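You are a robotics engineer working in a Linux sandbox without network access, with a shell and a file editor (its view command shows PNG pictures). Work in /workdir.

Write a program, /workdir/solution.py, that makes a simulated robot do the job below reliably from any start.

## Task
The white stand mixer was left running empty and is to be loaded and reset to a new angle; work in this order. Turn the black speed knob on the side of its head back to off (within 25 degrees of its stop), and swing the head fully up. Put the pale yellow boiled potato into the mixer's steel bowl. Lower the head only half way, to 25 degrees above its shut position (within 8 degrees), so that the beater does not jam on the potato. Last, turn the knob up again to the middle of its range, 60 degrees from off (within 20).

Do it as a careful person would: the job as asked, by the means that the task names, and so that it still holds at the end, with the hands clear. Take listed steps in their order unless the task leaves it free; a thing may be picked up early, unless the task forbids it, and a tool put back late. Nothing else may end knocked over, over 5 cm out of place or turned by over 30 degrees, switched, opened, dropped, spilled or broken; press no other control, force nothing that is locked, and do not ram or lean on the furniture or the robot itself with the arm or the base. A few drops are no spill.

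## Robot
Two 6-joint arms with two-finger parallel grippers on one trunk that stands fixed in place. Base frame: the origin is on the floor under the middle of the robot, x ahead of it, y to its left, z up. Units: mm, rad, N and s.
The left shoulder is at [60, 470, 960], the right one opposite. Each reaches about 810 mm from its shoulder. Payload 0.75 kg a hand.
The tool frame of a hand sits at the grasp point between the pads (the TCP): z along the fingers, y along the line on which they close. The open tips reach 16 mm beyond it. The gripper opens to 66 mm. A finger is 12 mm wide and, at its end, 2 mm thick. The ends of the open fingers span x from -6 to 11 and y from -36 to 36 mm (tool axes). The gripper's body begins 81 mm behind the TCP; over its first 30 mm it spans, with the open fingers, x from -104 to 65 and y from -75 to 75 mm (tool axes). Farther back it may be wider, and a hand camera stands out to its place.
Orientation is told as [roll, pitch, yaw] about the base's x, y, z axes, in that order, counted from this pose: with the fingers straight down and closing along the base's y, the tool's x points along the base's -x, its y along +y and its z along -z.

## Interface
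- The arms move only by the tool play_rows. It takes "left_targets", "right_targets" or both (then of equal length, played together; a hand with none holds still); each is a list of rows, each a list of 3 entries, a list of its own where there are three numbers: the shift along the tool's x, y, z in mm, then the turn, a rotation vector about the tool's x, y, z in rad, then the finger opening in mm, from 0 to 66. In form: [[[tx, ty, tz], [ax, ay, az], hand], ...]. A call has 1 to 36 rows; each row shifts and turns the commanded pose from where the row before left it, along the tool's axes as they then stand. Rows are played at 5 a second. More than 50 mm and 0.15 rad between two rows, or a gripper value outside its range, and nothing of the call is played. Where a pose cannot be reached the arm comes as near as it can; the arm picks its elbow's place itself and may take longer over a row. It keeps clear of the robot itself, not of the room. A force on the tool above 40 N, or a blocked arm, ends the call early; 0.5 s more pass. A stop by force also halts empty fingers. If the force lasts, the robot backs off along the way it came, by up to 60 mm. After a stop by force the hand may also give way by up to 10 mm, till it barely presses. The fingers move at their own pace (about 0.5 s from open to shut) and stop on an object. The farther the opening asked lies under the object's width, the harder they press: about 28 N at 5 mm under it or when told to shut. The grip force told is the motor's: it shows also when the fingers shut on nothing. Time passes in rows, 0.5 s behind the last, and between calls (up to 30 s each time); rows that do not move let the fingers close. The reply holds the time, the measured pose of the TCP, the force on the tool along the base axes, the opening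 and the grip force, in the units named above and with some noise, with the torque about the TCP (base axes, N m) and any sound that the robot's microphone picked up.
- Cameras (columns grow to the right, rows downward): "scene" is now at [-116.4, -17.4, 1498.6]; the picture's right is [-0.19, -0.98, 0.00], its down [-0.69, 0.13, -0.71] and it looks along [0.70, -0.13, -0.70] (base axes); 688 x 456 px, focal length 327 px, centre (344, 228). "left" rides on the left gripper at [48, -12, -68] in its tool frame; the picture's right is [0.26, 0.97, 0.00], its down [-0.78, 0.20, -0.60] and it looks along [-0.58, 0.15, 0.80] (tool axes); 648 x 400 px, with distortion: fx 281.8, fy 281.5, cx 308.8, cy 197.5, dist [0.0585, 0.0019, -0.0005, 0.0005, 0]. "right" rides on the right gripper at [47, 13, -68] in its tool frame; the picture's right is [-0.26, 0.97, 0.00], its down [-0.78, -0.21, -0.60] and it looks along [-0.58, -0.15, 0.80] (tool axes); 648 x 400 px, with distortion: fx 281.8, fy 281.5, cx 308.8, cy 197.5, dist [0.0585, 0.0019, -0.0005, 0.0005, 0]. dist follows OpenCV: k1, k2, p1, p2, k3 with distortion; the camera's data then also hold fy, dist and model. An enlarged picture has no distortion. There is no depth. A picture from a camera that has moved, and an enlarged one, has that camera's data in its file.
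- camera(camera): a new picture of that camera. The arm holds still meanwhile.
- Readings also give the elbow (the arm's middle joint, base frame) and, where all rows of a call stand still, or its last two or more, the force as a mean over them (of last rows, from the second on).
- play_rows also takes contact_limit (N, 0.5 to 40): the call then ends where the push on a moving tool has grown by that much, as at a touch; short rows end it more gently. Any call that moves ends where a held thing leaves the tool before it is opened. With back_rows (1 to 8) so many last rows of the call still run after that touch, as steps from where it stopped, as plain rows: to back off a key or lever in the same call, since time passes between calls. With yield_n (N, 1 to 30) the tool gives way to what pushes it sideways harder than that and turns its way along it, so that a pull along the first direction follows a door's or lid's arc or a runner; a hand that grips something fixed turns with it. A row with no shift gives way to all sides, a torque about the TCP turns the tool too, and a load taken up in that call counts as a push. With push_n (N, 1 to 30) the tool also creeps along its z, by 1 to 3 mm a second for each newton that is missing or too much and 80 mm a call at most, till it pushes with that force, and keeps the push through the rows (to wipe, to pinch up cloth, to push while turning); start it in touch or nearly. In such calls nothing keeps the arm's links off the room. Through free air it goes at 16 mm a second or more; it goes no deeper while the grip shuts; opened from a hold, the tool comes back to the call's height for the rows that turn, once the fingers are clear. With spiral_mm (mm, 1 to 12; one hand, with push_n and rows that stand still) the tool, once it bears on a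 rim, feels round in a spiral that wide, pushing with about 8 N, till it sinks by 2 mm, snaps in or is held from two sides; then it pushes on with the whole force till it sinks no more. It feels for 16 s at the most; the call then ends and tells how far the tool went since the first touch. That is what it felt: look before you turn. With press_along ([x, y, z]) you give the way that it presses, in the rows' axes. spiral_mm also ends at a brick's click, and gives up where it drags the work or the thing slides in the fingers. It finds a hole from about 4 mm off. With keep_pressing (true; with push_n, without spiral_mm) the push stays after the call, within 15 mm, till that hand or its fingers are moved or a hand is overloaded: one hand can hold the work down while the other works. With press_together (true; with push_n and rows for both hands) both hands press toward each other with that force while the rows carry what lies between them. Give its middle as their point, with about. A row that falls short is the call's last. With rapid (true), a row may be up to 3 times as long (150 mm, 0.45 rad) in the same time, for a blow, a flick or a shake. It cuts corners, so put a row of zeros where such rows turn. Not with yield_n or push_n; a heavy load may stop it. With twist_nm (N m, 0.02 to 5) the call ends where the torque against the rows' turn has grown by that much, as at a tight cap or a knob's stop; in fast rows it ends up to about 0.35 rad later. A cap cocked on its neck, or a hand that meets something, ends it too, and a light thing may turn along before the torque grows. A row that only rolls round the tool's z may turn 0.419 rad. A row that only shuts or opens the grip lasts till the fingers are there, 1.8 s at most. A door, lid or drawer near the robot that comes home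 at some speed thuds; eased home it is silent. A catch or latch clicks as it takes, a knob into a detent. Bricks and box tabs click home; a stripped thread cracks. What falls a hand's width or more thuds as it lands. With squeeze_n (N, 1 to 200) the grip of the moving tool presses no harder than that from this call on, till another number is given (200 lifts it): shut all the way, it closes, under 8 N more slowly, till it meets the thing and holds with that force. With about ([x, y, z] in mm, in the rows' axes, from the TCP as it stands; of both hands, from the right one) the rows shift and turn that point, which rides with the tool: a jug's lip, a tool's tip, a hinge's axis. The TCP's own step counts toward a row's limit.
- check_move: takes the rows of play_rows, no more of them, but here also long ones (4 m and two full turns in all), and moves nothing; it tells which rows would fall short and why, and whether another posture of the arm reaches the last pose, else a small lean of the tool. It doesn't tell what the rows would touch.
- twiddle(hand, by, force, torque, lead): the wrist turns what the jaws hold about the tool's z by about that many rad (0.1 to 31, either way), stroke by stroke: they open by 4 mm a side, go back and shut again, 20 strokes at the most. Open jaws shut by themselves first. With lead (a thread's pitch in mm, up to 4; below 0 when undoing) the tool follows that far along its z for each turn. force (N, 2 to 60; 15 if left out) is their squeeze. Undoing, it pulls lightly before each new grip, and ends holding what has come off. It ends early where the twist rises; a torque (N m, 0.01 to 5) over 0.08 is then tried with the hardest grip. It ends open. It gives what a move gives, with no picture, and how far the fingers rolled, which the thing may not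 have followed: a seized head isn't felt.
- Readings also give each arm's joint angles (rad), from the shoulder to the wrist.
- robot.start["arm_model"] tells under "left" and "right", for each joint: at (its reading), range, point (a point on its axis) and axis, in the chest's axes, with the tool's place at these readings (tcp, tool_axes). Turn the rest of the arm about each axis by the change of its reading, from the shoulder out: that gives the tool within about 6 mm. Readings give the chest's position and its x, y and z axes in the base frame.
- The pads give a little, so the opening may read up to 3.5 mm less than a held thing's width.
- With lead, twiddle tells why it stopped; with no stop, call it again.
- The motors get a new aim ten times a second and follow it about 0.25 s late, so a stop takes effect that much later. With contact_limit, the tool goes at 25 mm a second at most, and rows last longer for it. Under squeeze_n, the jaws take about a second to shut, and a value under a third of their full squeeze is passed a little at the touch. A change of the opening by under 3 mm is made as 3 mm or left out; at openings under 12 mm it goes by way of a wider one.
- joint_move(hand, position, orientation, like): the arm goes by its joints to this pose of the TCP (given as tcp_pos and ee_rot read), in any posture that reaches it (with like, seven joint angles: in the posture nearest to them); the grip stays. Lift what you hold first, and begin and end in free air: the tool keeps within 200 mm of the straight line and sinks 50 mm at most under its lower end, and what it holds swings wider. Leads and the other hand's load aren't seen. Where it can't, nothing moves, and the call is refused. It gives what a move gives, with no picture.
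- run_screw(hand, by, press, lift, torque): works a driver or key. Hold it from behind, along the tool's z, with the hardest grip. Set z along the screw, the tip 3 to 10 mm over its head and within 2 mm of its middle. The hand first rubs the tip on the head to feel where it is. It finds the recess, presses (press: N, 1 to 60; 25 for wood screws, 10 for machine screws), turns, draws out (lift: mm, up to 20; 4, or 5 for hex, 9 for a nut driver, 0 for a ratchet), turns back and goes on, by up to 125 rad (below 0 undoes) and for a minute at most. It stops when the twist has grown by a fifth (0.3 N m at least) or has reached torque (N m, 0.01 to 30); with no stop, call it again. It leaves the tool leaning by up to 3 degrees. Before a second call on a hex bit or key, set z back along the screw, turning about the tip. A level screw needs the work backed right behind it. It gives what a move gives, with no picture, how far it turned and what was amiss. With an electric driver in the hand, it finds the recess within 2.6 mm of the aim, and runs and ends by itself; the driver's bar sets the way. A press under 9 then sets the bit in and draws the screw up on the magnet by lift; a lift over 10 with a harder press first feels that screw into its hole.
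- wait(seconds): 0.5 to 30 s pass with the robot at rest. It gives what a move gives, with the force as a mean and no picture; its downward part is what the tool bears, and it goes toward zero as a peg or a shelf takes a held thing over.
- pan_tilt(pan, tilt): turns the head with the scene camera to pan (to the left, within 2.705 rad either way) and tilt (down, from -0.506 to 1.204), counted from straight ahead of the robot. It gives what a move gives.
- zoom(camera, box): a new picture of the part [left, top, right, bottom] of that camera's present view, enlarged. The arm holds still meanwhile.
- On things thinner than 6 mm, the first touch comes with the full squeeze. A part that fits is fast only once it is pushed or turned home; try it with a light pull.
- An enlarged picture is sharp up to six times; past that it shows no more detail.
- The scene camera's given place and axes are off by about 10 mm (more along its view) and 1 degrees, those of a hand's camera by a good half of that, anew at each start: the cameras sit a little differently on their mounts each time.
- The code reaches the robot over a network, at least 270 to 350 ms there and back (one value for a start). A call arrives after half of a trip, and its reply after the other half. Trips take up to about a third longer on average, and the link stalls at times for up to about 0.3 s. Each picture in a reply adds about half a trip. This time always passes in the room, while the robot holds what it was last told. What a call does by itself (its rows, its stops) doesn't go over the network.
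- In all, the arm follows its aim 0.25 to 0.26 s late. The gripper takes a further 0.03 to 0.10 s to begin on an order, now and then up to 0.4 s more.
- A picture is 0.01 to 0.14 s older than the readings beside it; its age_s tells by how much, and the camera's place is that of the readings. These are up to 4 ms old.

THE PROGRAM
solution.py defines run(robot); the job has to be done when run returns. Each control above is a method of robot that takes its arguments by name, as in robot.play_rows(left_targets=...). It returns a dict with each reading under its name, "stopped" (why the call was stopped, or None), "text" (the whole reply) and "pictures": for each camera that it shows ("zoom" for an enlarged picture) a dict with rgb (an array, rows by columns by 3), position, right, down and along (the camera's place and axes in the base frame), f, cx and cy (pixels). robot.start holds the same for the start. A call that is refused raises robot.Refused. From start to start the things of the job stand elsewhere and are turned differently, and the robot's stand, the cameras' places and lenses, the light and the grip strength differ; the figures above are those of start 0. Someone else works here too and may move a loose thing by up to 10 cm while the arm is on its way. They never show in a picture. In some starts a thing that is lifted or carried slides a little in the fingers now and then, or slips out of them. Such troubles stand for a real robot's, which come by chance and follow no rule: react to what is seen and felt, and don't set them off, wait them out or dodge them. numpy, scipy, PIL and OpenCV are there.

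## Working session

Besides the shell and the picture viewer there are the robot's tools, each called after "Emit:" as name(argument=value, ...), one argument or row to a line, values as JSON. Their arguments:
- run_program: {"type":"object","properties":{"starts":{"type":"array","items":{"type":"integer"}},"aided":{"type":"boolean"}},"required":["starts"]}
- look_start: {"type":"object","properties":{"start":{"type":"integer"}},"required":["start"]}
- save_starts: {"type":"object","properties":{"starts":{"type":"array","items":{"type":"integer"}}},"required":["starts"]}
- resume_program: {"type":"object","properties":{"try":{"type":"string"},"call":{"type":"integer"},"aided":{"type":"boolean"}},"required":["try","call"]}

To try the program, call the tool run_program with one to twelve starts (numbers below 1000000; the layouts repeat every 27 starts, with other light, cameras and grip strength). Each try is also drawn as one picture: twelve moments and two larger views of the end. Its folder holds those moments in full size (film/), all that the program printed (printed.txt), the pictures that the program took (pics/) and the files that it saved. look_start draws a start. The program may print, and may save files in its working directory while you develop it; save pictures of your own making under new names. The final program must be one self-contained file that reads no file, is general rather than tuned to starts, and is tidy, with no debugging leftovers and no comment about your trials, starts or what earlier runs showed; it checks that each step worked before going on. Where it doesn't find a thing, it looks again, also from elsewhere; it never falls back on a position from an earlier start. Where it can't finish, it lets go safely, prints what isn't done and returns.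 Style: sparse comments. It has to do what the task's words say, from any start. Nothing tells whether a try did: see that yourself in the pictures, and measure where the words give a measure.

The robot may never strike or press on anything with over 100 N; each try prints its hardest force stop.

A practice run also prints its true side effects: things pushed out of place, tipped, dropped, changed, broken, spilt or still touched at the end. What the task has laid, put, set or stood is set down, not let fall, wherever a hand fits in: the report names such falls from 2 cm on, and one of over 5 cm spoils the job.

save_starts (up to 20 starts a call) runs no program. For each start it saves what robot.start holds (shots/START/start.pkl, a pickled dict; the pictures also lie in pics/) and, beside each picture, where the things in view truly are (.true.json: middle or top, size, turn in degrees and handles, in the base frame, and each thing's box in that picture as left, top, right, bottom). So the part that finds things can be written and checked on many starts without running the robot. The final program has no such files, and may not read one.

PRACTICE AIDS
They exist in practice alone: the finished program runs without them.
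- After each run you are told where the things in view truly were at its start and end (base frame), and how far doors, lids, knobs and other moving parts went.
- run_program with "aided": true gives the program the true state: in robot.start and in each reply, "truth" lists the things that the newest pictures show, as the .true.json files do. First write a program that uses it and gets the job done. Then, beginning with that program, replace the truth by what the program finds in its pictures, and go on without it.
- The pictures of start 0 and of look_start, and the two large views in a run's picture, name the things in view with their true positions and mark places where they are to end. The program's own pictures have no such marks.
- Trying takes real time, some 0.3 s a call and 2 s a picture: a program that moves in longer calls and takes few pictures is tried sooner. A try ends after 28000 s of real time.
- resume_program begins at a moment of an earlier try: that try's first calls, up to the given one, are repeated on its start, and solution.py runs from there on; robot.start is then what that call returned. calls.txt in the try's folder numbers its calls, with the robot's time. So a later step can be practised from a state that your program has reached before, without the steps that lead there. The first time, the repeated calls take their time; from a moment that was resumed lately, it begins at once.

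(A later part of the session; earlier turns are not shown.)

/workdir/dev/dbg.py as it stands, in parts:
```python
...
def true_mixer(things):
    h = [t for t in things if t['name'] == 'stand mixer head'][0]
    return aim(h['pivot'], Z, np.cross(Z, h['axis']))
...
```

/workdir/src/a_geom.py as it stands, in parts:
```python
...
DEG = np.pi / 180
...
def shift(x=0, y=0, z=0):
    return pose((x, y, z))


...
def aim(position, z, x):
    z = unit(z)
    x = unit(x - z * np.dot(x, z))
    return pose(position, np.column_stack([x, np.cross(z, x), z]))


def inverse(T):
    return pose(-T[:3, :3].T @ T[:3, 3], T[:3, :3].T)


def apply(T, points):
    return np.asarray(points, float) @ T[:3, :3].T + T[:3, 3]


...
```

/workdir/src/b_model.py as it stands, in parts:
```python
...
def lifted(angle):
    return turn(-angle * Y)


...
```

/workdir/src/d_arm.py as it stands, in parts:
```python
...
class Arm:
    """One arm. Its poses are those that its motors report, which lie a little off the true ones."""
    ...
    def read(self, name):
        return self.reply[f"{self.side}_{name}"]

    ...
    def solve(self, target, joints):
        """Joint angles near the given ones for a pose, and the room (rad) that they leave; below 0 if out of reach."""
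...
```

View /workdir/runs/014_start2/log.png

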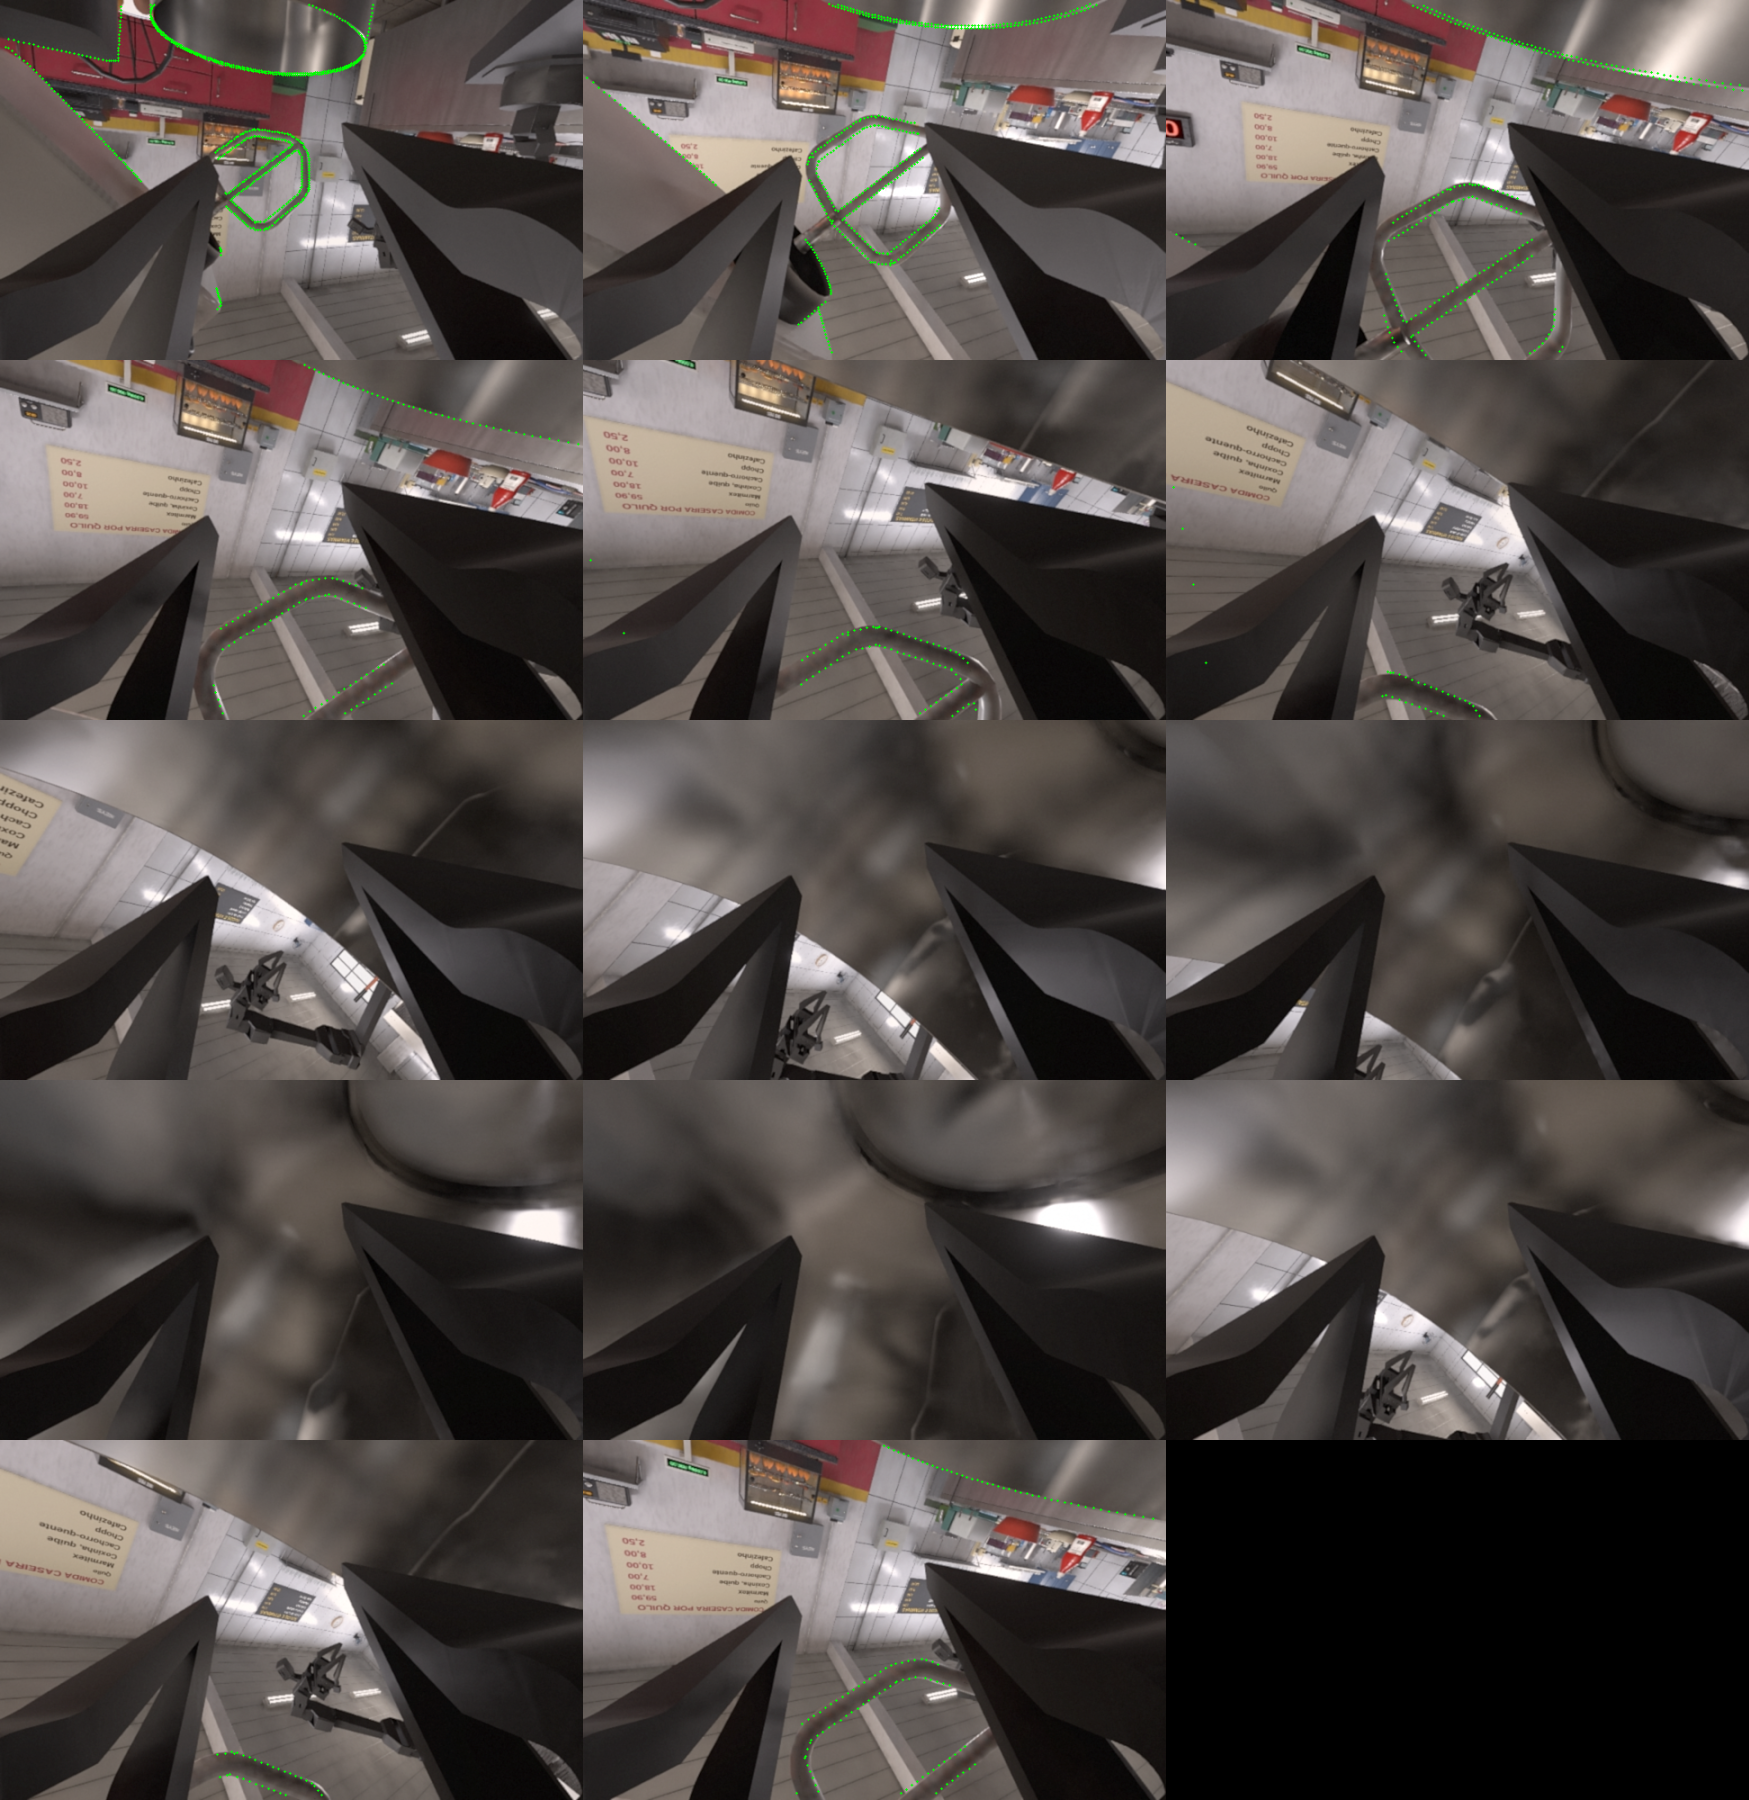

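```bash
cd /workdir && cut -c1-200 runs/014_start2/printed.txt; ls runs/014_start2; cat dev/col2.py; cat dev/load.py
```

```text
[ 0.25 -0.23  0.    2.23  1.36  0.8  -2.1 ] 0.7961478472817556 -1.0
far support 0.75 tool moved in model [ 0.94 10.1   0.71  0.1   2.18 -1.84]
1 True [-1.18 -0.26  2.19 -0.16 -0.06  0.03] [-0.2 -0.8  0.  -0.7  0.   0.4  0. ]
 t 86.5 F [-10.0, -5.0, 0.8] T [-0.08, -0.01, 0.11] gap 49.8 0.1 q [ 0.33  0.11  0.    2.04  1.81  0.82 -2.55] stop None []
1 support 0.67 tool moved in model [-0.91  2.18  2.48 -0.94 -0.7  -0.06]
2 True [-0.34 -1.55  2.47 -0.19  0.02  0.16] [ 0.1 -1.   0.  -0.   0.  -0.   0. ]
 t 91.1 F [-11.3, -7.9, 2.7] T [0.16, -0.1, 0.36] gap 49.8 0.1 q [ 0.47  0.35  0.    1.84  2.08  0.74 -2.84] stop None []
2 support 0.58 tool moved in model [-4.44  0.08  1.93 -0.42 -0.56 -0.33]
3 True [-0.28 -2.36  1.56  0.66 -0.3  -0.77] [ 0.1 -1.   0.  -0.9  0.   0.4  0. ]
 t 94.8 F [-13.2, -6.1, 2.6] T [-0.21, 0.09, -0.42] gap 49.8 0.1 q [ 0.49  0.47  0.    1.66  2.01  0.74 -2.79] stop None []
3 support 0.77 tool moved in model [-0.13  0.87 -4.1   2.7   2.67  0.71]
4 True [ 2.06  0.38  0.9  -0.26  0.26  0.46] [ 0.2 -0.9  0.  -0.9  0.   0.4  0. ]
 t 97.9 F [-11.6, -7.9, 3.8] T [-0.39, 0.08, -0.26] gap 49.8 0.0 q [ 0.51  0.57  0.    1.61  2.09  0.85 -2.9 ] stop None []
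4 support 0.68 tool moved in model [ 3.24  1.13 -1.36 -0.51 -0.33 -0.34]
5 True [ 0.51 -1.76  2.1   0.53 -0.12  0.13] [-0.  -1.1  0.  -0.6  0.  -0.3  0. ]
 t 101.3 F [-10.6, -7.1, 2.5] T [0.36, 0.06, 0.21] gap 49.8 0.1 q [ 0.52  0.61  0.    1.55  1.96  0.83 -3.05] stop None []
5 support 0.71 tool moved in model [-6.82 -1.02  2.25 -0.07  0.2  -0.45]
6 True [ 0.69 -0.93  1.67  0.13  0.07 -0.59] [-0.2 -0.9  0.  -0.6  0.  -0.1  0. ]
 t 104.5 F [-13.1, -8.8, 2.4] T [0.27, 0.06, 0.26] gap 49.8 0.2 q [ 0.52  0.65  0.    1.46  1.68  0.8  -3.  ] stop None []
6 support 0.00 tool moved in model [0. 0. 0. 0. 0. 0.]
7 True [ 0.59  0.22  0.97 -0.03 -0.06 -0.49] [ 0.2 -0.8  0.  -1.1  0.  -0.4  0. ]
 t 107.2 F [-12.3, -9.5, 3.0] T [0.23, 0.21, 0.3] gap 49.8 0.0 q [ 0.55  0.68  0.    1.36  1.35  0.74 -2.77] stop None []
7 support 0.00 tool moved in model [0. 0. 0. 0. 0. 0.]
8 True [ 1.2  -0.25  0.75 -0.04  0.11  0.24] [ 0.2 -0.8  0.  -0.9  0.  -0.4  0. ]
 t 109.7 F [-14.0, -11.2, 3.8] T [0.08, 0.31, 0.34] gap 49.8 0.1 q [ 0.6   0.71  0.    1.3   1.04  0.68 -2.5 ] stop None []
8 support 0.00 tool moved in model [0. 0. 0. 0. 0. 0.]
9 True [-1.57 -0.2   1.7  -0.21 -0.13 -0.04] [-0.1 -0.9  0.  -0.5  0.  -0.1  0. ]
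 t 112.4 F [-15.8, -11.3, 1.3] T [0.17, -0.28, -0.32] gap 49.8 0.1 q [ 0.61  0.76  0.    1.22  0.8   0.73 -2.11] stop None []
9 support 0.00 tool moved in model [0. 0. 0. 0. 0. 0.]
10 True [-1.63 -0.39  1.19 -0.03 -0.37 -0.18] [ 0.1 -0.9  0.  -0.8  0.   0.2  0. ]
 t 115.7 F [-17.1, -12.1, 1.4] T [0.22, -0.26, -0.27] gap 49.8 0.0 q [ 0.62  0.78  0.    1.2   0.66  0.75 -1.71] stop None []
10 support 0.00 tool moved in model [0. 0. 0. 0. 0. 0.]
9 True [ 0.98  2.12  2.43 -0.36  0.12  0.1 ] [-0.2 -5.   0.   0.3  0.  -0.4  0. ]
8 True [ 1.47  0.25  0.02 -0.26  0.11 -0.15] [-0.  -4.9  0.   0.3  0.  -0.4  0. ]
7 True [-0.52  0.34 -0.66  0.24  0.09  0.22] [-0.2 -4.4  0.  -0.6  0.   0.4  0. ]
7 support 0.00 tool moved in model [0. 0. 0. 0. 0. 0.]
6 True [-0.45  2.25 -0.08 -0.45 -0.11 -0.11] [-0.2 -4.6  0.   0.   0.   0.1  0. ]
5 True [ 0.05  0.36 -0.24 -0.05  0.03  0.55] [-0.2 -4.5  0.   0.1  0.   0.4  0. ]
5 support 0.91 tool moved in model [-2.02 -4.27  2.29  0.65  0.81  0.49]
4 True [ 0.11  0.22 -1.57 -0.08  0.01 -0.35] [ 0.  -4.1  0.  -0.3  0.   0.1  0. ]
3 True [-0.75 -2.2  -0.03  0.28 -0.31  0.24] [-0.  -4.4  0.  -1.   0.  -0.4  0. ]
3 support 0.72 tool moved in model [ 4.36 -2.21 -1.07  0.57  0.17  0.78]
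2 True [ 2.07 -0.67 -1.76 -0.02  0.3   0.07] [ 0.2 -4.   0.   0.   0.  -0.4  0. ]
1 True [-0.79 -0.6  -1.21 -0.05 -0.05  0.1 ] [ 0.1 -3.3  0.   0.3  0.   0.1  0. ]
0 True [-0.16  0.06 -1.59  0.64 -0.32 -0.19] [ 0.1 -2.2  0.  -0.8  0.   0.4  0. ]
calls.txt
film
film.png
log.png
pics
printed.txt
solution.py
views.pkl
exec(open('/workdir/dev/load.py').read())
import os
from scipy.spatial import cKDTree
from scipy.ndimage import distance_transform_edt
from scipy.optimize import minimize
def shell(xs,ys,zs,step=8,edge=5):
    out=[]
    for st,need in ((edge,2),(step*1.5,1)):
        g=[np.linspace(a,b,max(2,int(np.ceil((b-a)/st))+1)) for a,b in (xs,ys,zs)]
        P=np.stack(np.meshgrid(*g,indexing='ij'),-1).reshape(-1,3); k=((P==P.min(0))|(P==P.max(0))).sum(1)
        out.append(P[k>=2] if need==2 else P[k==1])
    return np.vstack(out)
def line(a,b,step=7):
    n=int(np.linalg.norm(np.subtract(a,b))/step)+2; return np.linspace(a,b,n)
def hand(side='left',gap=56,e=8):
    P={'rail':shell((-20,20),(-76,76),(-100,-75),edge=e),'motor':shell((-36,17),(-21,21),(-135,-100),edge=e),'d405':apply(pose((-82,0,-122))@turn(25*DEG*Y),shell((-21,21),(-22,22),(-12,12),edge=e)),'arm':shell((-62,-36),(-15,15),(-140,-120),edge=e),
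       'cam':apply(pose((53.5,-12 if side=='left' else 12,-80))@turn(-37*DEG*Y),shell((-8.5,8.5),(-9,9),(-8.5,8.5),edge=e))}
    f=[]
    for s in (1,-1):
        f+=[shell((-20,20),sorted((s*gap/2,s*(gap/2+20))),(-75,-58),edge=e)]
        for xs in ((-20,-25,-10,-1),(22,32,15,9)):
            c=[(x,s*(gap/2+y),z) for x,y,z in zip(xs,(18,18,10,2),(-58,-48,-14,16))]
            f+=[line(a,b) for a,b in zip(c,c[1:])]
    P['fing']=np.vstack(f)
    return P
WRIST=shell((-38,16),(-31,31),(-215,-135),edge=8)
FORE=np.vstack([shell((-22,22),(-36,36),(-90,15),edge=10),shell((-22,22),(-22,22),(-200,-90),edge=20,step=20)])
PROF=np.array([(0,-185),(42,-185),(60,-175),(77,-157),(89,-130),(95,-100),(97,-70),(98,-41)],float)
def bowl_d(P):
    q=np.c_[np.hypot(P[:,0]-206,P[:,1]),P[:,2]]; a,b=PROF[:-1],PROF[1:]; t=np.clip(((q[:,None]-a)*(b-a)).sum(2)/((b-a)**2).sum(1),0,1)
    d=np.linalg.norm(q[:,None]-a-t[...,None]*(b-a),axis=2).min(1)
    out=(q[:,1]<-41)&((q[:,1]<-180)|(q[:,0]>np.interp(q[:,1],PROF[1:,1],PROF[1:,0])))
    return d,out
U=lifted(50*DEG)
BPROF=((8,-57),(46,-65),(54.5,-77),(54.5,-127),(49,-141),(18,-166),(5,-171))
BEAT=Solid('b',0,*[ring((206,0,z),Z,r,32) for r,z in BPROF]).moved(U)
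OBST=[BEAT,HEAD[0].moved(U),Solid('hub',0,ring((206,0,0),Z,45),ring((206,0,-26),Z,45)).moved(U),Solid('shaft',0,ring((206,0,0),Z,8),ring((206,0,-60),Z,8)).moved(U),Solid('c',0,slab(-6,89,63,10,-192),slab(-22,77,52,10,-8))]
LO=np.array([20.,-230,-200]); ST=2.0; N=np.array([230,230,230])
if not os.path.exists('/workdir/tmp/sdf.npy'):
    D=np.zeros((2,*N),np.float32)
    g=np.stack(np.meshgrid(np.arange(N[1]),np.arange(N[2]),indexing='ij'),-1).reshape(-1,2)
    ins=np.zeros(N,bool)
    for i in range(N[0]):
        P=LO+ST*np.c_[np.full(len(g),i),g]; d,out=bowl_d(P)
        D[0,i]=np.where(out,np.abs(d-1.5)-1.5,d).reshape(N[1:])
        D[1,i]=np.min([o.distance(P) for o in OBST],0).reshape(N[1:])
    e=distance_transform_edt(D[1]>0)*ST-1.2
    D[1]=np.where(D[1]>0,np.maximum(D[1],e),D[1])
    np.save('/workdir/tmp/sdf.npy',D)
SDF=np.load('/workdir/tmp/sdf.npy'); BOTH=SDF.min(0)
from scipy.ndimage import map_coordinates
def sd(P,G=None,order=1):
    G=BOTH if G is None else G
    c=(P-LO)/ST
    if order==0:
        i=np.clip(c+0.5,0,N-1).astype(np.int32); return G[i[...,0],i[...,1],i[...,2]]
    return map_coordinates(G,np.moveaxis(c,-1,0),order=1,mode='nearest')
HP=hand(); POT=(3,0,6)
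sph=unit(np.random.default_rng(0).normal(size=(60,3)))
HPTS=np.vstack(list(HP.values()))
def shoulder(piv,s=1): return apply(inverse(aim(piv,Z,np.array([-1.,1,0]))),np.array([60,470*s,960.]))
PIVS=[[626,-216,992],[661,-180,992],[626,-145,992],[590,-180,992],[590,-110,992]]
def links(R,p,sh):
    """batched: wrist and forearm frames"""
    z=R[:,:,2]; w=p-200*z; v=w-sh; d=np.linalg.norm(v,axis=1); dc=np.minimum(d,605); e1=v/d[:,None]; up=unit(Z-e1*e1[:,2:])
    a=(dc**2+305.9**2-300**2)/(2*dc); el=sh+a[:,None]*e1+np.sqrt(305.9**2-a**2)[:,None]*up
    u=unit(w-el); y=unit(np.cross(u,z))
    return np.stack([np.cross(y,z),y,z],2),np.stack([np.cross(y,u),y,u],2),w,d,np.arccos((u*z).sum(1))
def clouds(R,p,sh):
    Rw,Rf,w,d,bend=links(R,p,sh)
    f=lambda R,p,P: np.einsum('nij,kj->nki',R,P,optimize=True)+p[:,None]
    return f(R,p,HPTS),f(Rw,p,WRIST),f(Rf,w,FORE),d,bend
def clearance(R,p,sh,order=1,soft=0):
    a,b,c,d,bend=clouds(R,p,sh)
    D=sd(np.concatenate([a,b,c],1),order=order)
    m=D.min(1)
    return m,d,bend
def report(T,sh):
    R,p=T[None,:3,:3],T[None,:3,3]; a,b,c,d,bend=clouds(R,p,sh); s=''
    for n,P in list((k,apply(T,v)) for k,v in HP.items())+[('wrist',b[0]),('fore',c[0])]:
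        for o,G in zip(('bowl','beat'),SDF):
            m=sd(P,G).min()
            if m<22: s+=' %s-%s %.0f'%(n,o,m)
    return s+' reach %.0f bend %.0f'%(d[0],bend[0]/DEG)
def rot(az,tilt,roll):
    """az: where the wrist lies seen from the tip (0 = nose side); roll 0 = small camera below"""
    return Rotation.from_euler('ZYZ',np.c_[az,tilt,roll]).as_matrix()@np.diag([1.,-1,-1])
import glob, pickle, json, time
exec(''.join(open(f).read() for f in sorted(glob.glob('/workdir/src/*.py'))))
exec(open('/workdir/dev/dbg.py').read())
```

View /workdir/start0/pics/000_scene.png

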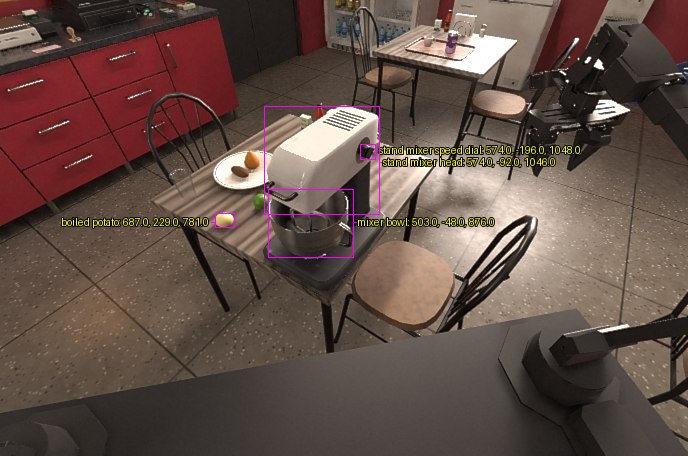

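```bash
cd /workdir && cut -c1-190 runs/005_start2/printed.txt | grep -v '^\[' | head -50; python3 - <<'E'
import pickle
s=pickle.load(open('shots/2/start.pkl','rb'))
print(s['arm_model']['right']['range']); print(s.keys())
import json
print(json.dumps(json.load(open(__import__('glob').glob('shots/2/pics/*scene*.true.json')[0])))[:2500])
E
```

```text
mount [ 0.27 -3.23 -0.65  0.04 -0.09  0.16]
standoff t 4.3 F [-0.8, 2.5, 6.4] T [-0.2, 0.23, -0.31] gap 66.0 0.1 q [ 0.08 -0.03  0.    2.39 -0.88 -1.    1.62] stop None []
knob far support 0.85 moved [-23.28   0.62   1.29] [ 0.29 -0.41 -3.86] tool in model [ 66.73 180.59  52.86]
near t 8.8 F [-9.6, -3.7, -0.1] T [0.17, -0.25, 0.27] gap 66.0 0.0 q [ 0.17  0.09  0.    2.23 -0.74 -0.88  1.58] stop None []
knob near support 0.70 moved [ 2.76 -0.53 -1.07] [ 0.72 -0.63 -0.44] tool in model [ 46.05 130.33  55.47]
in t 11.9 F [-12.1, -3.7, 1.2] T [0.23, -0.27, 0.1] gap 66.0 0.1 q [ 0.24  0.16  0.    2.11 -0.68 -0.81  1.56] stop None []
in t 13.3 F [-11.7, -3.7, 0.5] T [0.3, -0.26, 0.16] gap 66.0 0.1 q [ 0.24  0.16  0.    2.11 -0.68 -0.81  1.57] stop None []
in t 14.8 F [-6.4, -3.5, 1.9] T [0.08, -0.17, 0.24] gap 66.0 0.1 q [ 0.24  0.16  0.    2.11 -0.68 -0.81  1.57] stop None []
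knob in support 0.65 moved [ 1.48  0.78 -0.69] [-0.75 -1.42  0.58] tool in model [49.31 92.1  57.42]
grip t 17.6 F [-7.5, -2.6, 1.1] T [0.12, -0.09, 0.02] gap 29.5 33.1 q [ 0.24  0.17  0.    2.11 -0.68 -0.81  1.57] stop None []
turn t 19.4 F [-10.7, -6.5, 3.1] T [-0.09, -0.06, 0.26] gap 29.5 32.8 q [ 0.24  0.17  0.    2.11 -0.68 -0.81  1.39] stop None []
turn t 20.6 F [-11.8, -6.9, 1.6] T [0.12, -0.13, 0.19] gap 29.5 33.0 q [ 0.24  0.17  0.    2.11 -0.68 -0.81  1.22] stop None []
turn t 21.9 F [-12.7, -7.1, 4.1] T [-0.17, 0.11, -0.11] gap 29.5 33.3 q [ 0.24  0.17  0.    2.11 -0.68 -0.81  1.04] stop None []
turn t 23.1 F [-15.8, -6.3, 2.1] T [0.14, 0.0, -0.11] gap 29.5 33.2 q [ 0.24  0.17  0.    2.11 -0.68 -0.81  0.88] stop None []
turn t 24.5 F [-12.1, -7.7, 1.6] T [0.11, -0.3, 0.66] gap 29.5 32.8 q [ 0.24  0.17  0.    2.11 -0.68 -0.81  0.69] stop None []
turn t 25.8 F [-8.8, -8.4, 2.4] T [-0.14, 0.0, 0.43] gap 29.5 32.8 q [ 0.24  0.17  0.    2.11 -0.68 -0.81  0.52] stop None ['heard: click']
turn t 27.1 F [-7.4, -3.9, 3.3] T [0.17, 0.2, 0.07] gap 29.5 32.9 q [ 0.24  0.17  0.    2.11 -0.68 -0.81  0.36] stop None []
open t 28.9 F [-3.9, 0.4, 4.3] T [-0.21, 0.28, -0.17] gap 66.0 0.1 q [ 0.24  0.17  0.    2.11 -0.68 -0.81  0.34] stop None []
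knob after support 0.77 moved [-0.4   0.78 -0.14] [-0.71 -1.65  0.45] tool in model [ 47.89 145.79  44.46]
handle far t 36.0 F [-0.1, -13.4, 1.2] T [-0.12, 0.13, 0.45] gap 66.0 0.0 q [ 1.43  0.23  0.    1.93  1.36 -1.26  0.65] stop None []
handle far support 0.80 moved [  9.52  15.48 -26.26] [0.9  1.49 2.5 ] tool in model [353.13 113.89  91.12]
handle near support 0.67 moved [-1.87 -2.47  1.84] [ 0.9  -0.46 -0.81] tool in model [326.15  72.74  52.45]
in t 44.6 F [-5.4, -12.4, 2.3] T [0.08, -0.17, -0.16] gap 66.0 0.1 q [ 1.18  0.4   0.    1.76  1.2  -1.02  0.69] stop None []
handle in support 0.58 moved [1.79 2.68 2.49] [-0.83  0.02  0.99] tool in model [298.77  18.7   54.9 ]
grip t 47.5 F [-7.0, -12.1, 3.9] T [-0.12, -0.12, 0.34] gap 10.8 32.6 q [ 1.18  0.4   0.    1.75  1.21 -1.01  0.68] stop None []
lift 5 t 49.2 F [-11.2, -7.1, -10.2] T [0.09, -0.59, -0.1] gap 10.8 32.9 q [ 1.18  0.38  0.    1.73  1.3  -0.96  0.64] stop None []
lift 10 t 50.9 F [-17.6, -7.0, -20.1] T [-0.07, -0.52, -0.1] gap 11.0 33.1 q [ 1.17  0.35  0.    1.71  1.41 -0.89  0.58] stop None []
lift 15 t 52.5 F [-16.3, -3.9, -14.4] T [0.03, -0.35, -0.27] gap 11.0 33.2 q [ 1.15  0.29  0.    1.66  1.52 -0.83  0.52] stop None []
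lift 20 t 54.2 F [-18.3, -7.6, -11.6] T [0.04, -0.21, 0.05] gap 10.8 32.9 q [ 1.12  0.24  0.    1.61  1.65 -0.77  0.44] stop None []
lift 25 t 55.9 F [-22.5, -4.9, -9.3] T [0.02, -0.26, -0.15] gap 10.8 33.0 q [ 1.08  0.2   0.    1.55  1.79 -0.72  0.34] stop None []
lift 30 t 57.8 F [-19.3, 0.4, -5.7] T [-0.07, -0.19, -0.25] gap 10.8 32.9 q [ 1.03  0.17  0.    1.48  1.97 -0.69  0.21] stop None []
lift 35 t 59.4 F [-20.4, -1.8, -3.8] T [-0.03, -0.16, -0.12] gap 10.8 33.1 q [ 0.97  0.15  0.    1.41  2.15 -0.68  0.08] stop None []
lift 40 t 61.0 F [-16.9, 3.6, -1.5] T [-0.22, -0.05, -0.22] gap 10.8 33.0 q [ 0.91  0.13  0.    1.34  2.35 -0.66 -0.06] stop None []
lift 45 t 62.7 F [-13.7, 1.0, -4.5] T [0.22, -0.42, 0.3] gap 10.8 33.0 q [ 0.84  0.13  0.    1.26  2.54 -0.67 -0.18] stop None []
lift 50 t 64.3 F [-10.1, 0.3, -3.1] T [0.22, -0.35, 0.16] gap 10.8 33.2 q [ 0.75  0.15  0.    1.16  2.74 -0.7  -0.31] stop None []
lift 55 t 66.0 F [-29.7, -2.9, -14.4] T [0.13, -0.6, 0.17] gap 10.8 33.1 q [ 0.7   0.18  0.    1.07  2.94 -0.78 -0.42] stop None []
open t 68.3 F [-13.1, -1.2, -5.8] T [0.0, -0.07, 0.03] gap 40.8 2.7 q [ 0.66  0.18  0.    1.06  2.94 -0.78 -0.42] stop None []
[[-3.05433, 3.05433], [-1.81514, 1.22173], [0.0, 0.0], [0.03491, 3.10669], [-3.05433, 3.05433], [-1.8326, 2.19911], [-3.05433, 3.05433]]
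dict_keys(['stopped', 'text', 'time', 'left_tcp_pos', 'left_ee_rot', 'left_ft_force', 'left_wrist_torque', 'left_finger_gap', 'left_finger_force', 'left_joint angles', 'left_elbow', 'right_tcp_pos', 'right_ee_rot', 'right_ft_force', 'right_wrist_torque', 'right_finger_gap', 'right_finger_force', 'right_joint angles', 'right_elbow', 'chest position', 'chest axes', 'head pan, tilt', 'pictures', 'arm_model'])
{"time_s": 0.0, "things": [{"name": "stand mixer speed dial", "centre": [539.0, -232.0, 1048.0], "handles": [[540.0, -231.0, 1048.0]], "moves": "turns", "axis": [0.71, 0.71, 0.0], "pivot": [547.0, -224.0, 1048.0], "now": 60.0, "shut_open": [0.0, 120.0], "box": [336, 173, 350, 187]}, {"name": "stand mixer head", "centre": [538.0, -128.0, 1046.0], "handles": [[413.0, -3.0, 1048.0]], "moves": "turns", "axis": [0.71, 0.71, 0.0], "pivot": [626.0, -216.0, 992.0], "now": -0.0, "shut_open": [0.0, 50.0], "box": [244, 137, 350, 246]}, {"name": "boiled potato", "centre": [580.0, 141.0, 781.0], "size": [50.0, 57.0, 43.0], "yaw": -20.0, "tilt": 0, "foot_top_z": [760.0, 803.0], "box": [208, 262, 228, 279]}, {"name": "mixer bowl", "centre": [468.0, -84.0, 876.0], "size": [237.0, 200.0, 150.0], "yaw": -135.0, "tilt": 0, "foot_top_z": [800.0, 951.0], "handles": [[389.0, -163.0, 900.0]], "box": [248, 218, 336, 289]}]}
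```

View /workdir/runs/005_start2/log.png

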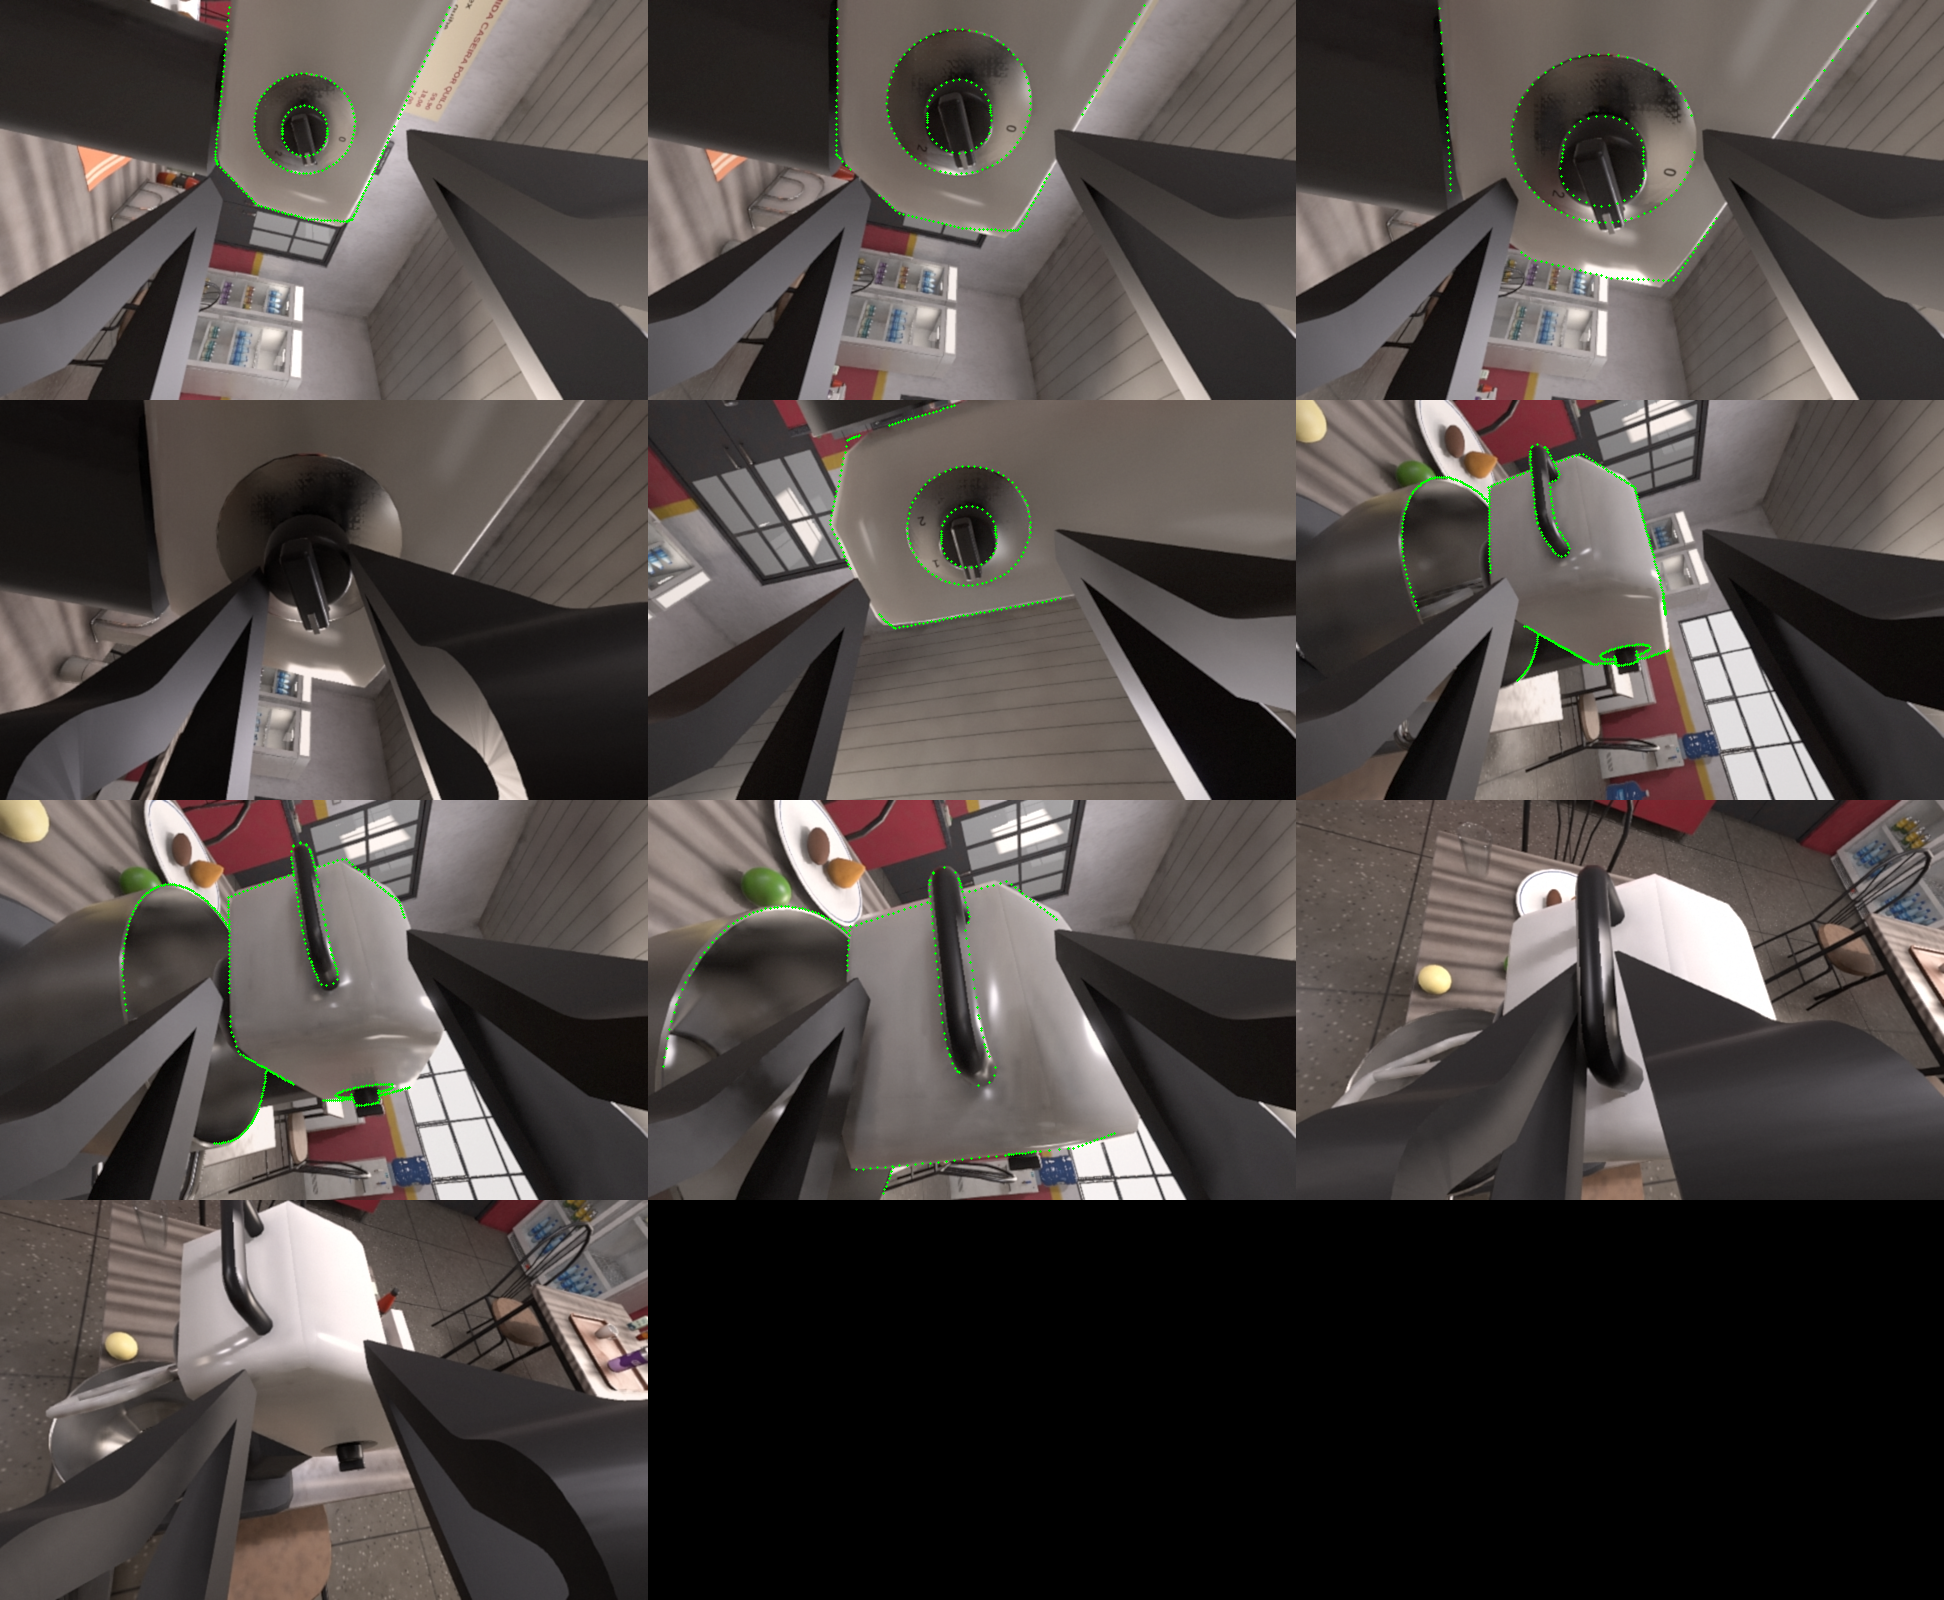

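```bash
cd /workdir && cut -c1-120 runs/005_start2/printed.txt | grep '^\[' | tail -14; cat > dev/r1.py <<'E'
exec(open('/workdir/dev/load.py').read())
class Rb: pass
rb=Rb(); rb.start=pickle.load(open('shots/2/start.pkl','rb'))
R=Arm(rb,'right'); L=Arm(rb,'left')
PIVS=[[626,-216,992],[661,-180,992],[626,-145,992],[590,-180,992],[590,-110,992]]
for yaw in (28,40):
  for d in (0,-10,-20):
    GH=lambda a,out: lifted(a)@shift(300,22,56)@lifted(d*DEG)@aim((0,0,0),(-np.sin(yaw*DEG),-np.cos(yaw*DEG),0),X)@shift(z=-out)
    s=''
    for p in PIVS:
        M=aim(p,Z,np.array([-1.,1,0])); q=np.array([1.2,.4,0,1.75,1.2,-1,.7]); least=9
        for a in range(0,56,5):
            q,r=R.solve(M@GH(a*DEG,0),q); least=min(least,r)
            if a==50: q50=q
        qs,r2=R.solve(M@GH(50*DEG,120),q)
        s+=' | %.2f %.2f q4 %.2f q3 %.2f'%(least,r2,q50[4],q50[3])
    print(yaw,d,s)
P=[]
for i in range(27):
    t=json.load(open(glob.glob('shots/%d/pics/*scene*.true.json'%i)[0]))['things']
    p=[x for x in t if 'potato' in x['name']][0]; M=true_mixer(t); c=np.array(p['centre'])
    P.append(np.r_[i,c[:2],p['yaw'],np.hypot(*(c-L.shoulder)[:2]),apply(inverse(M),c)[:2],M[:2,3]])
print(np.round(P).astype(int))
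E
python3 dev/r1.py
```

```text
[  0.8    0.76   1.77  -0.17   0.14 -59.84]
[  1.51   0.81   1.94  -0.15   0.01 -68.87]
[ 1.02  2.55  1.26 -0.29  0.15 -0.23]
[  5.38 -23.63  -0.7    1.6    0.15  -1.85]
[  8.17 -46.9   -1.63   3.67   0.11  -3.29]
[ 10.44 -37.28  -2.34   3.06   0.43  -1.81]
[ 12.46 -33.81  -2.97   2.75   0.75  -1.61]
[ 15.   -29.8   -2.94   2.44   1.14  -1.4 ]
[ 16.93 -27.27  -3.83   2.47   1.31  -1.1 ]
[ 18.25 -25.33  -4.27   2.39   1.35  -0.94]
[ 19.74 -24.66  -5.22   2.41   1.92  -0.8 ]
[ 20.4  -20.55  -5.93   1.89   2.34  -0.57]
[ 20.52 -12.47  -6.34   1.1    2.77  -0.15]
[ 23.2  -31.45  -6.52   3.51   2.31  -0.76]
28 0  | 0.17 0.45 q4 2.69 q3 1.20 | 0.16 0.43 q4 2.73 q3 0.90 | 0.30 0.58 q4 2.60 q3 0.89 | 0.34 0.63 q4 2.54 q3 1.19 | 0.42 0.69 q4 2.49 q3 0.84
28 -10  | 0.35 0.67 q4 2.50 q3 1.25 | 0.32 0.64 q4 2.56 q3 0.97 | 0.45 0.76 q4 2.43 q3 0.95 | 0.51 0.81 q4 2.36 q3 1.24 | 0.50 0.82 q4 2.34 q3 0.89
28 -20  | 0.54 0.79 q4 2.29 q3 1.31 | 0.49 0.77 q4 2.37 q3 1.04 | 0.59 0.89 q4 2.26 q3 1.02 | 0.62 0.91 q4 2.17 q3 1.29 | 0.52 0.83 q4 2.18 q3 0.95
40 0  | 0.29 0.54 q4 2.62 q3 0.92 | -1.00 0.40 q4 2.66 q3 0.38 | -1.00 -1.00 q4 2.59 q3 0.19 | 0.39 0.50 q4 2.52 q3 0.89 | -1.00 0.04 q4 2.50 q3 0.39
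40 -10  | 0.46 0.64 q4 2.43 q3 1.01 | -0.08 0.57 q4 2.49 q3 0.60 | -1.00 -1.00 q4 2.42 q3 0.52 | 0.48 0.53 q4 2.35 q3 0.97 | -1.00 -1.00 q4 2.37 q3 0.23
40 -20  | 0.47 0.68 q4 2.24 q3 1.10 | 0.25 0.69 q4 2.31 q3 0.75 | 0.20 0.58 q4 2.24 q3 0.68 | 0.42 0.56 q4 2.17 q3 1.06 | 0.02 0.47 q4 2.20 q3 0.53
[[   0  687  229 -178  672  271 -308  661 -180]
 [   1  647  237 -130  631  255 -285  626 -145]
 [   2  580  141  -20  615  285 -220  626 -216]
 [   3  611  301  102  576  276 -305  590 -110]
 [   4  690  253  -28  666  236 -327  626 -145]
 [   5  713  185 -102  712  222 -345  626 -216]
 [   6  682  145  128  702  216 -295  626 -216]
 [   7  686  219 -106  674  265 -350  626 -216]
 [   8  654  217  -76  646  286 -326  626 -216]
 [   9  684  209  170  676  260 -342  626 -216]
 [  10  564  197   46  573  285 -248  590 -180]
 [  11  626  182  -24  635  281 -281  626 -216]
 [  12  657  183 -155  662  260 -304  626 -216]
 [  13  646  221   53  637  295 -323  626 -216]
 [  14  689  279  -46  657  255 -344  626 -145]
 [  15  633  279   42  604  295 -305  626 -145]
 [  16  619  236  -23  606  274 -315  590 -180]
 [  17  554  130 -135  600  296 -194  626 -216]
 [  18  698  183  151  699  231 -333  626 -216]
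 [  19  637  245  132  619  268 -284  626 -145]
 [  20  665  216   12  656  278 -333  626 -216]
 [  21  593  243   75  579  297 -301  590 -180]
 [  22  679  195   48  677  252 -278  661 -180]
 [  23  649  187  145  653  269 -301  626 -216]
 [  24  660  199 -129  658  219 -267  626 -145]
 [  25  669  231  -10  654  286 -346  626 -216]
 [  26  597  187  -86  607  255 -264  590 -180]]
```

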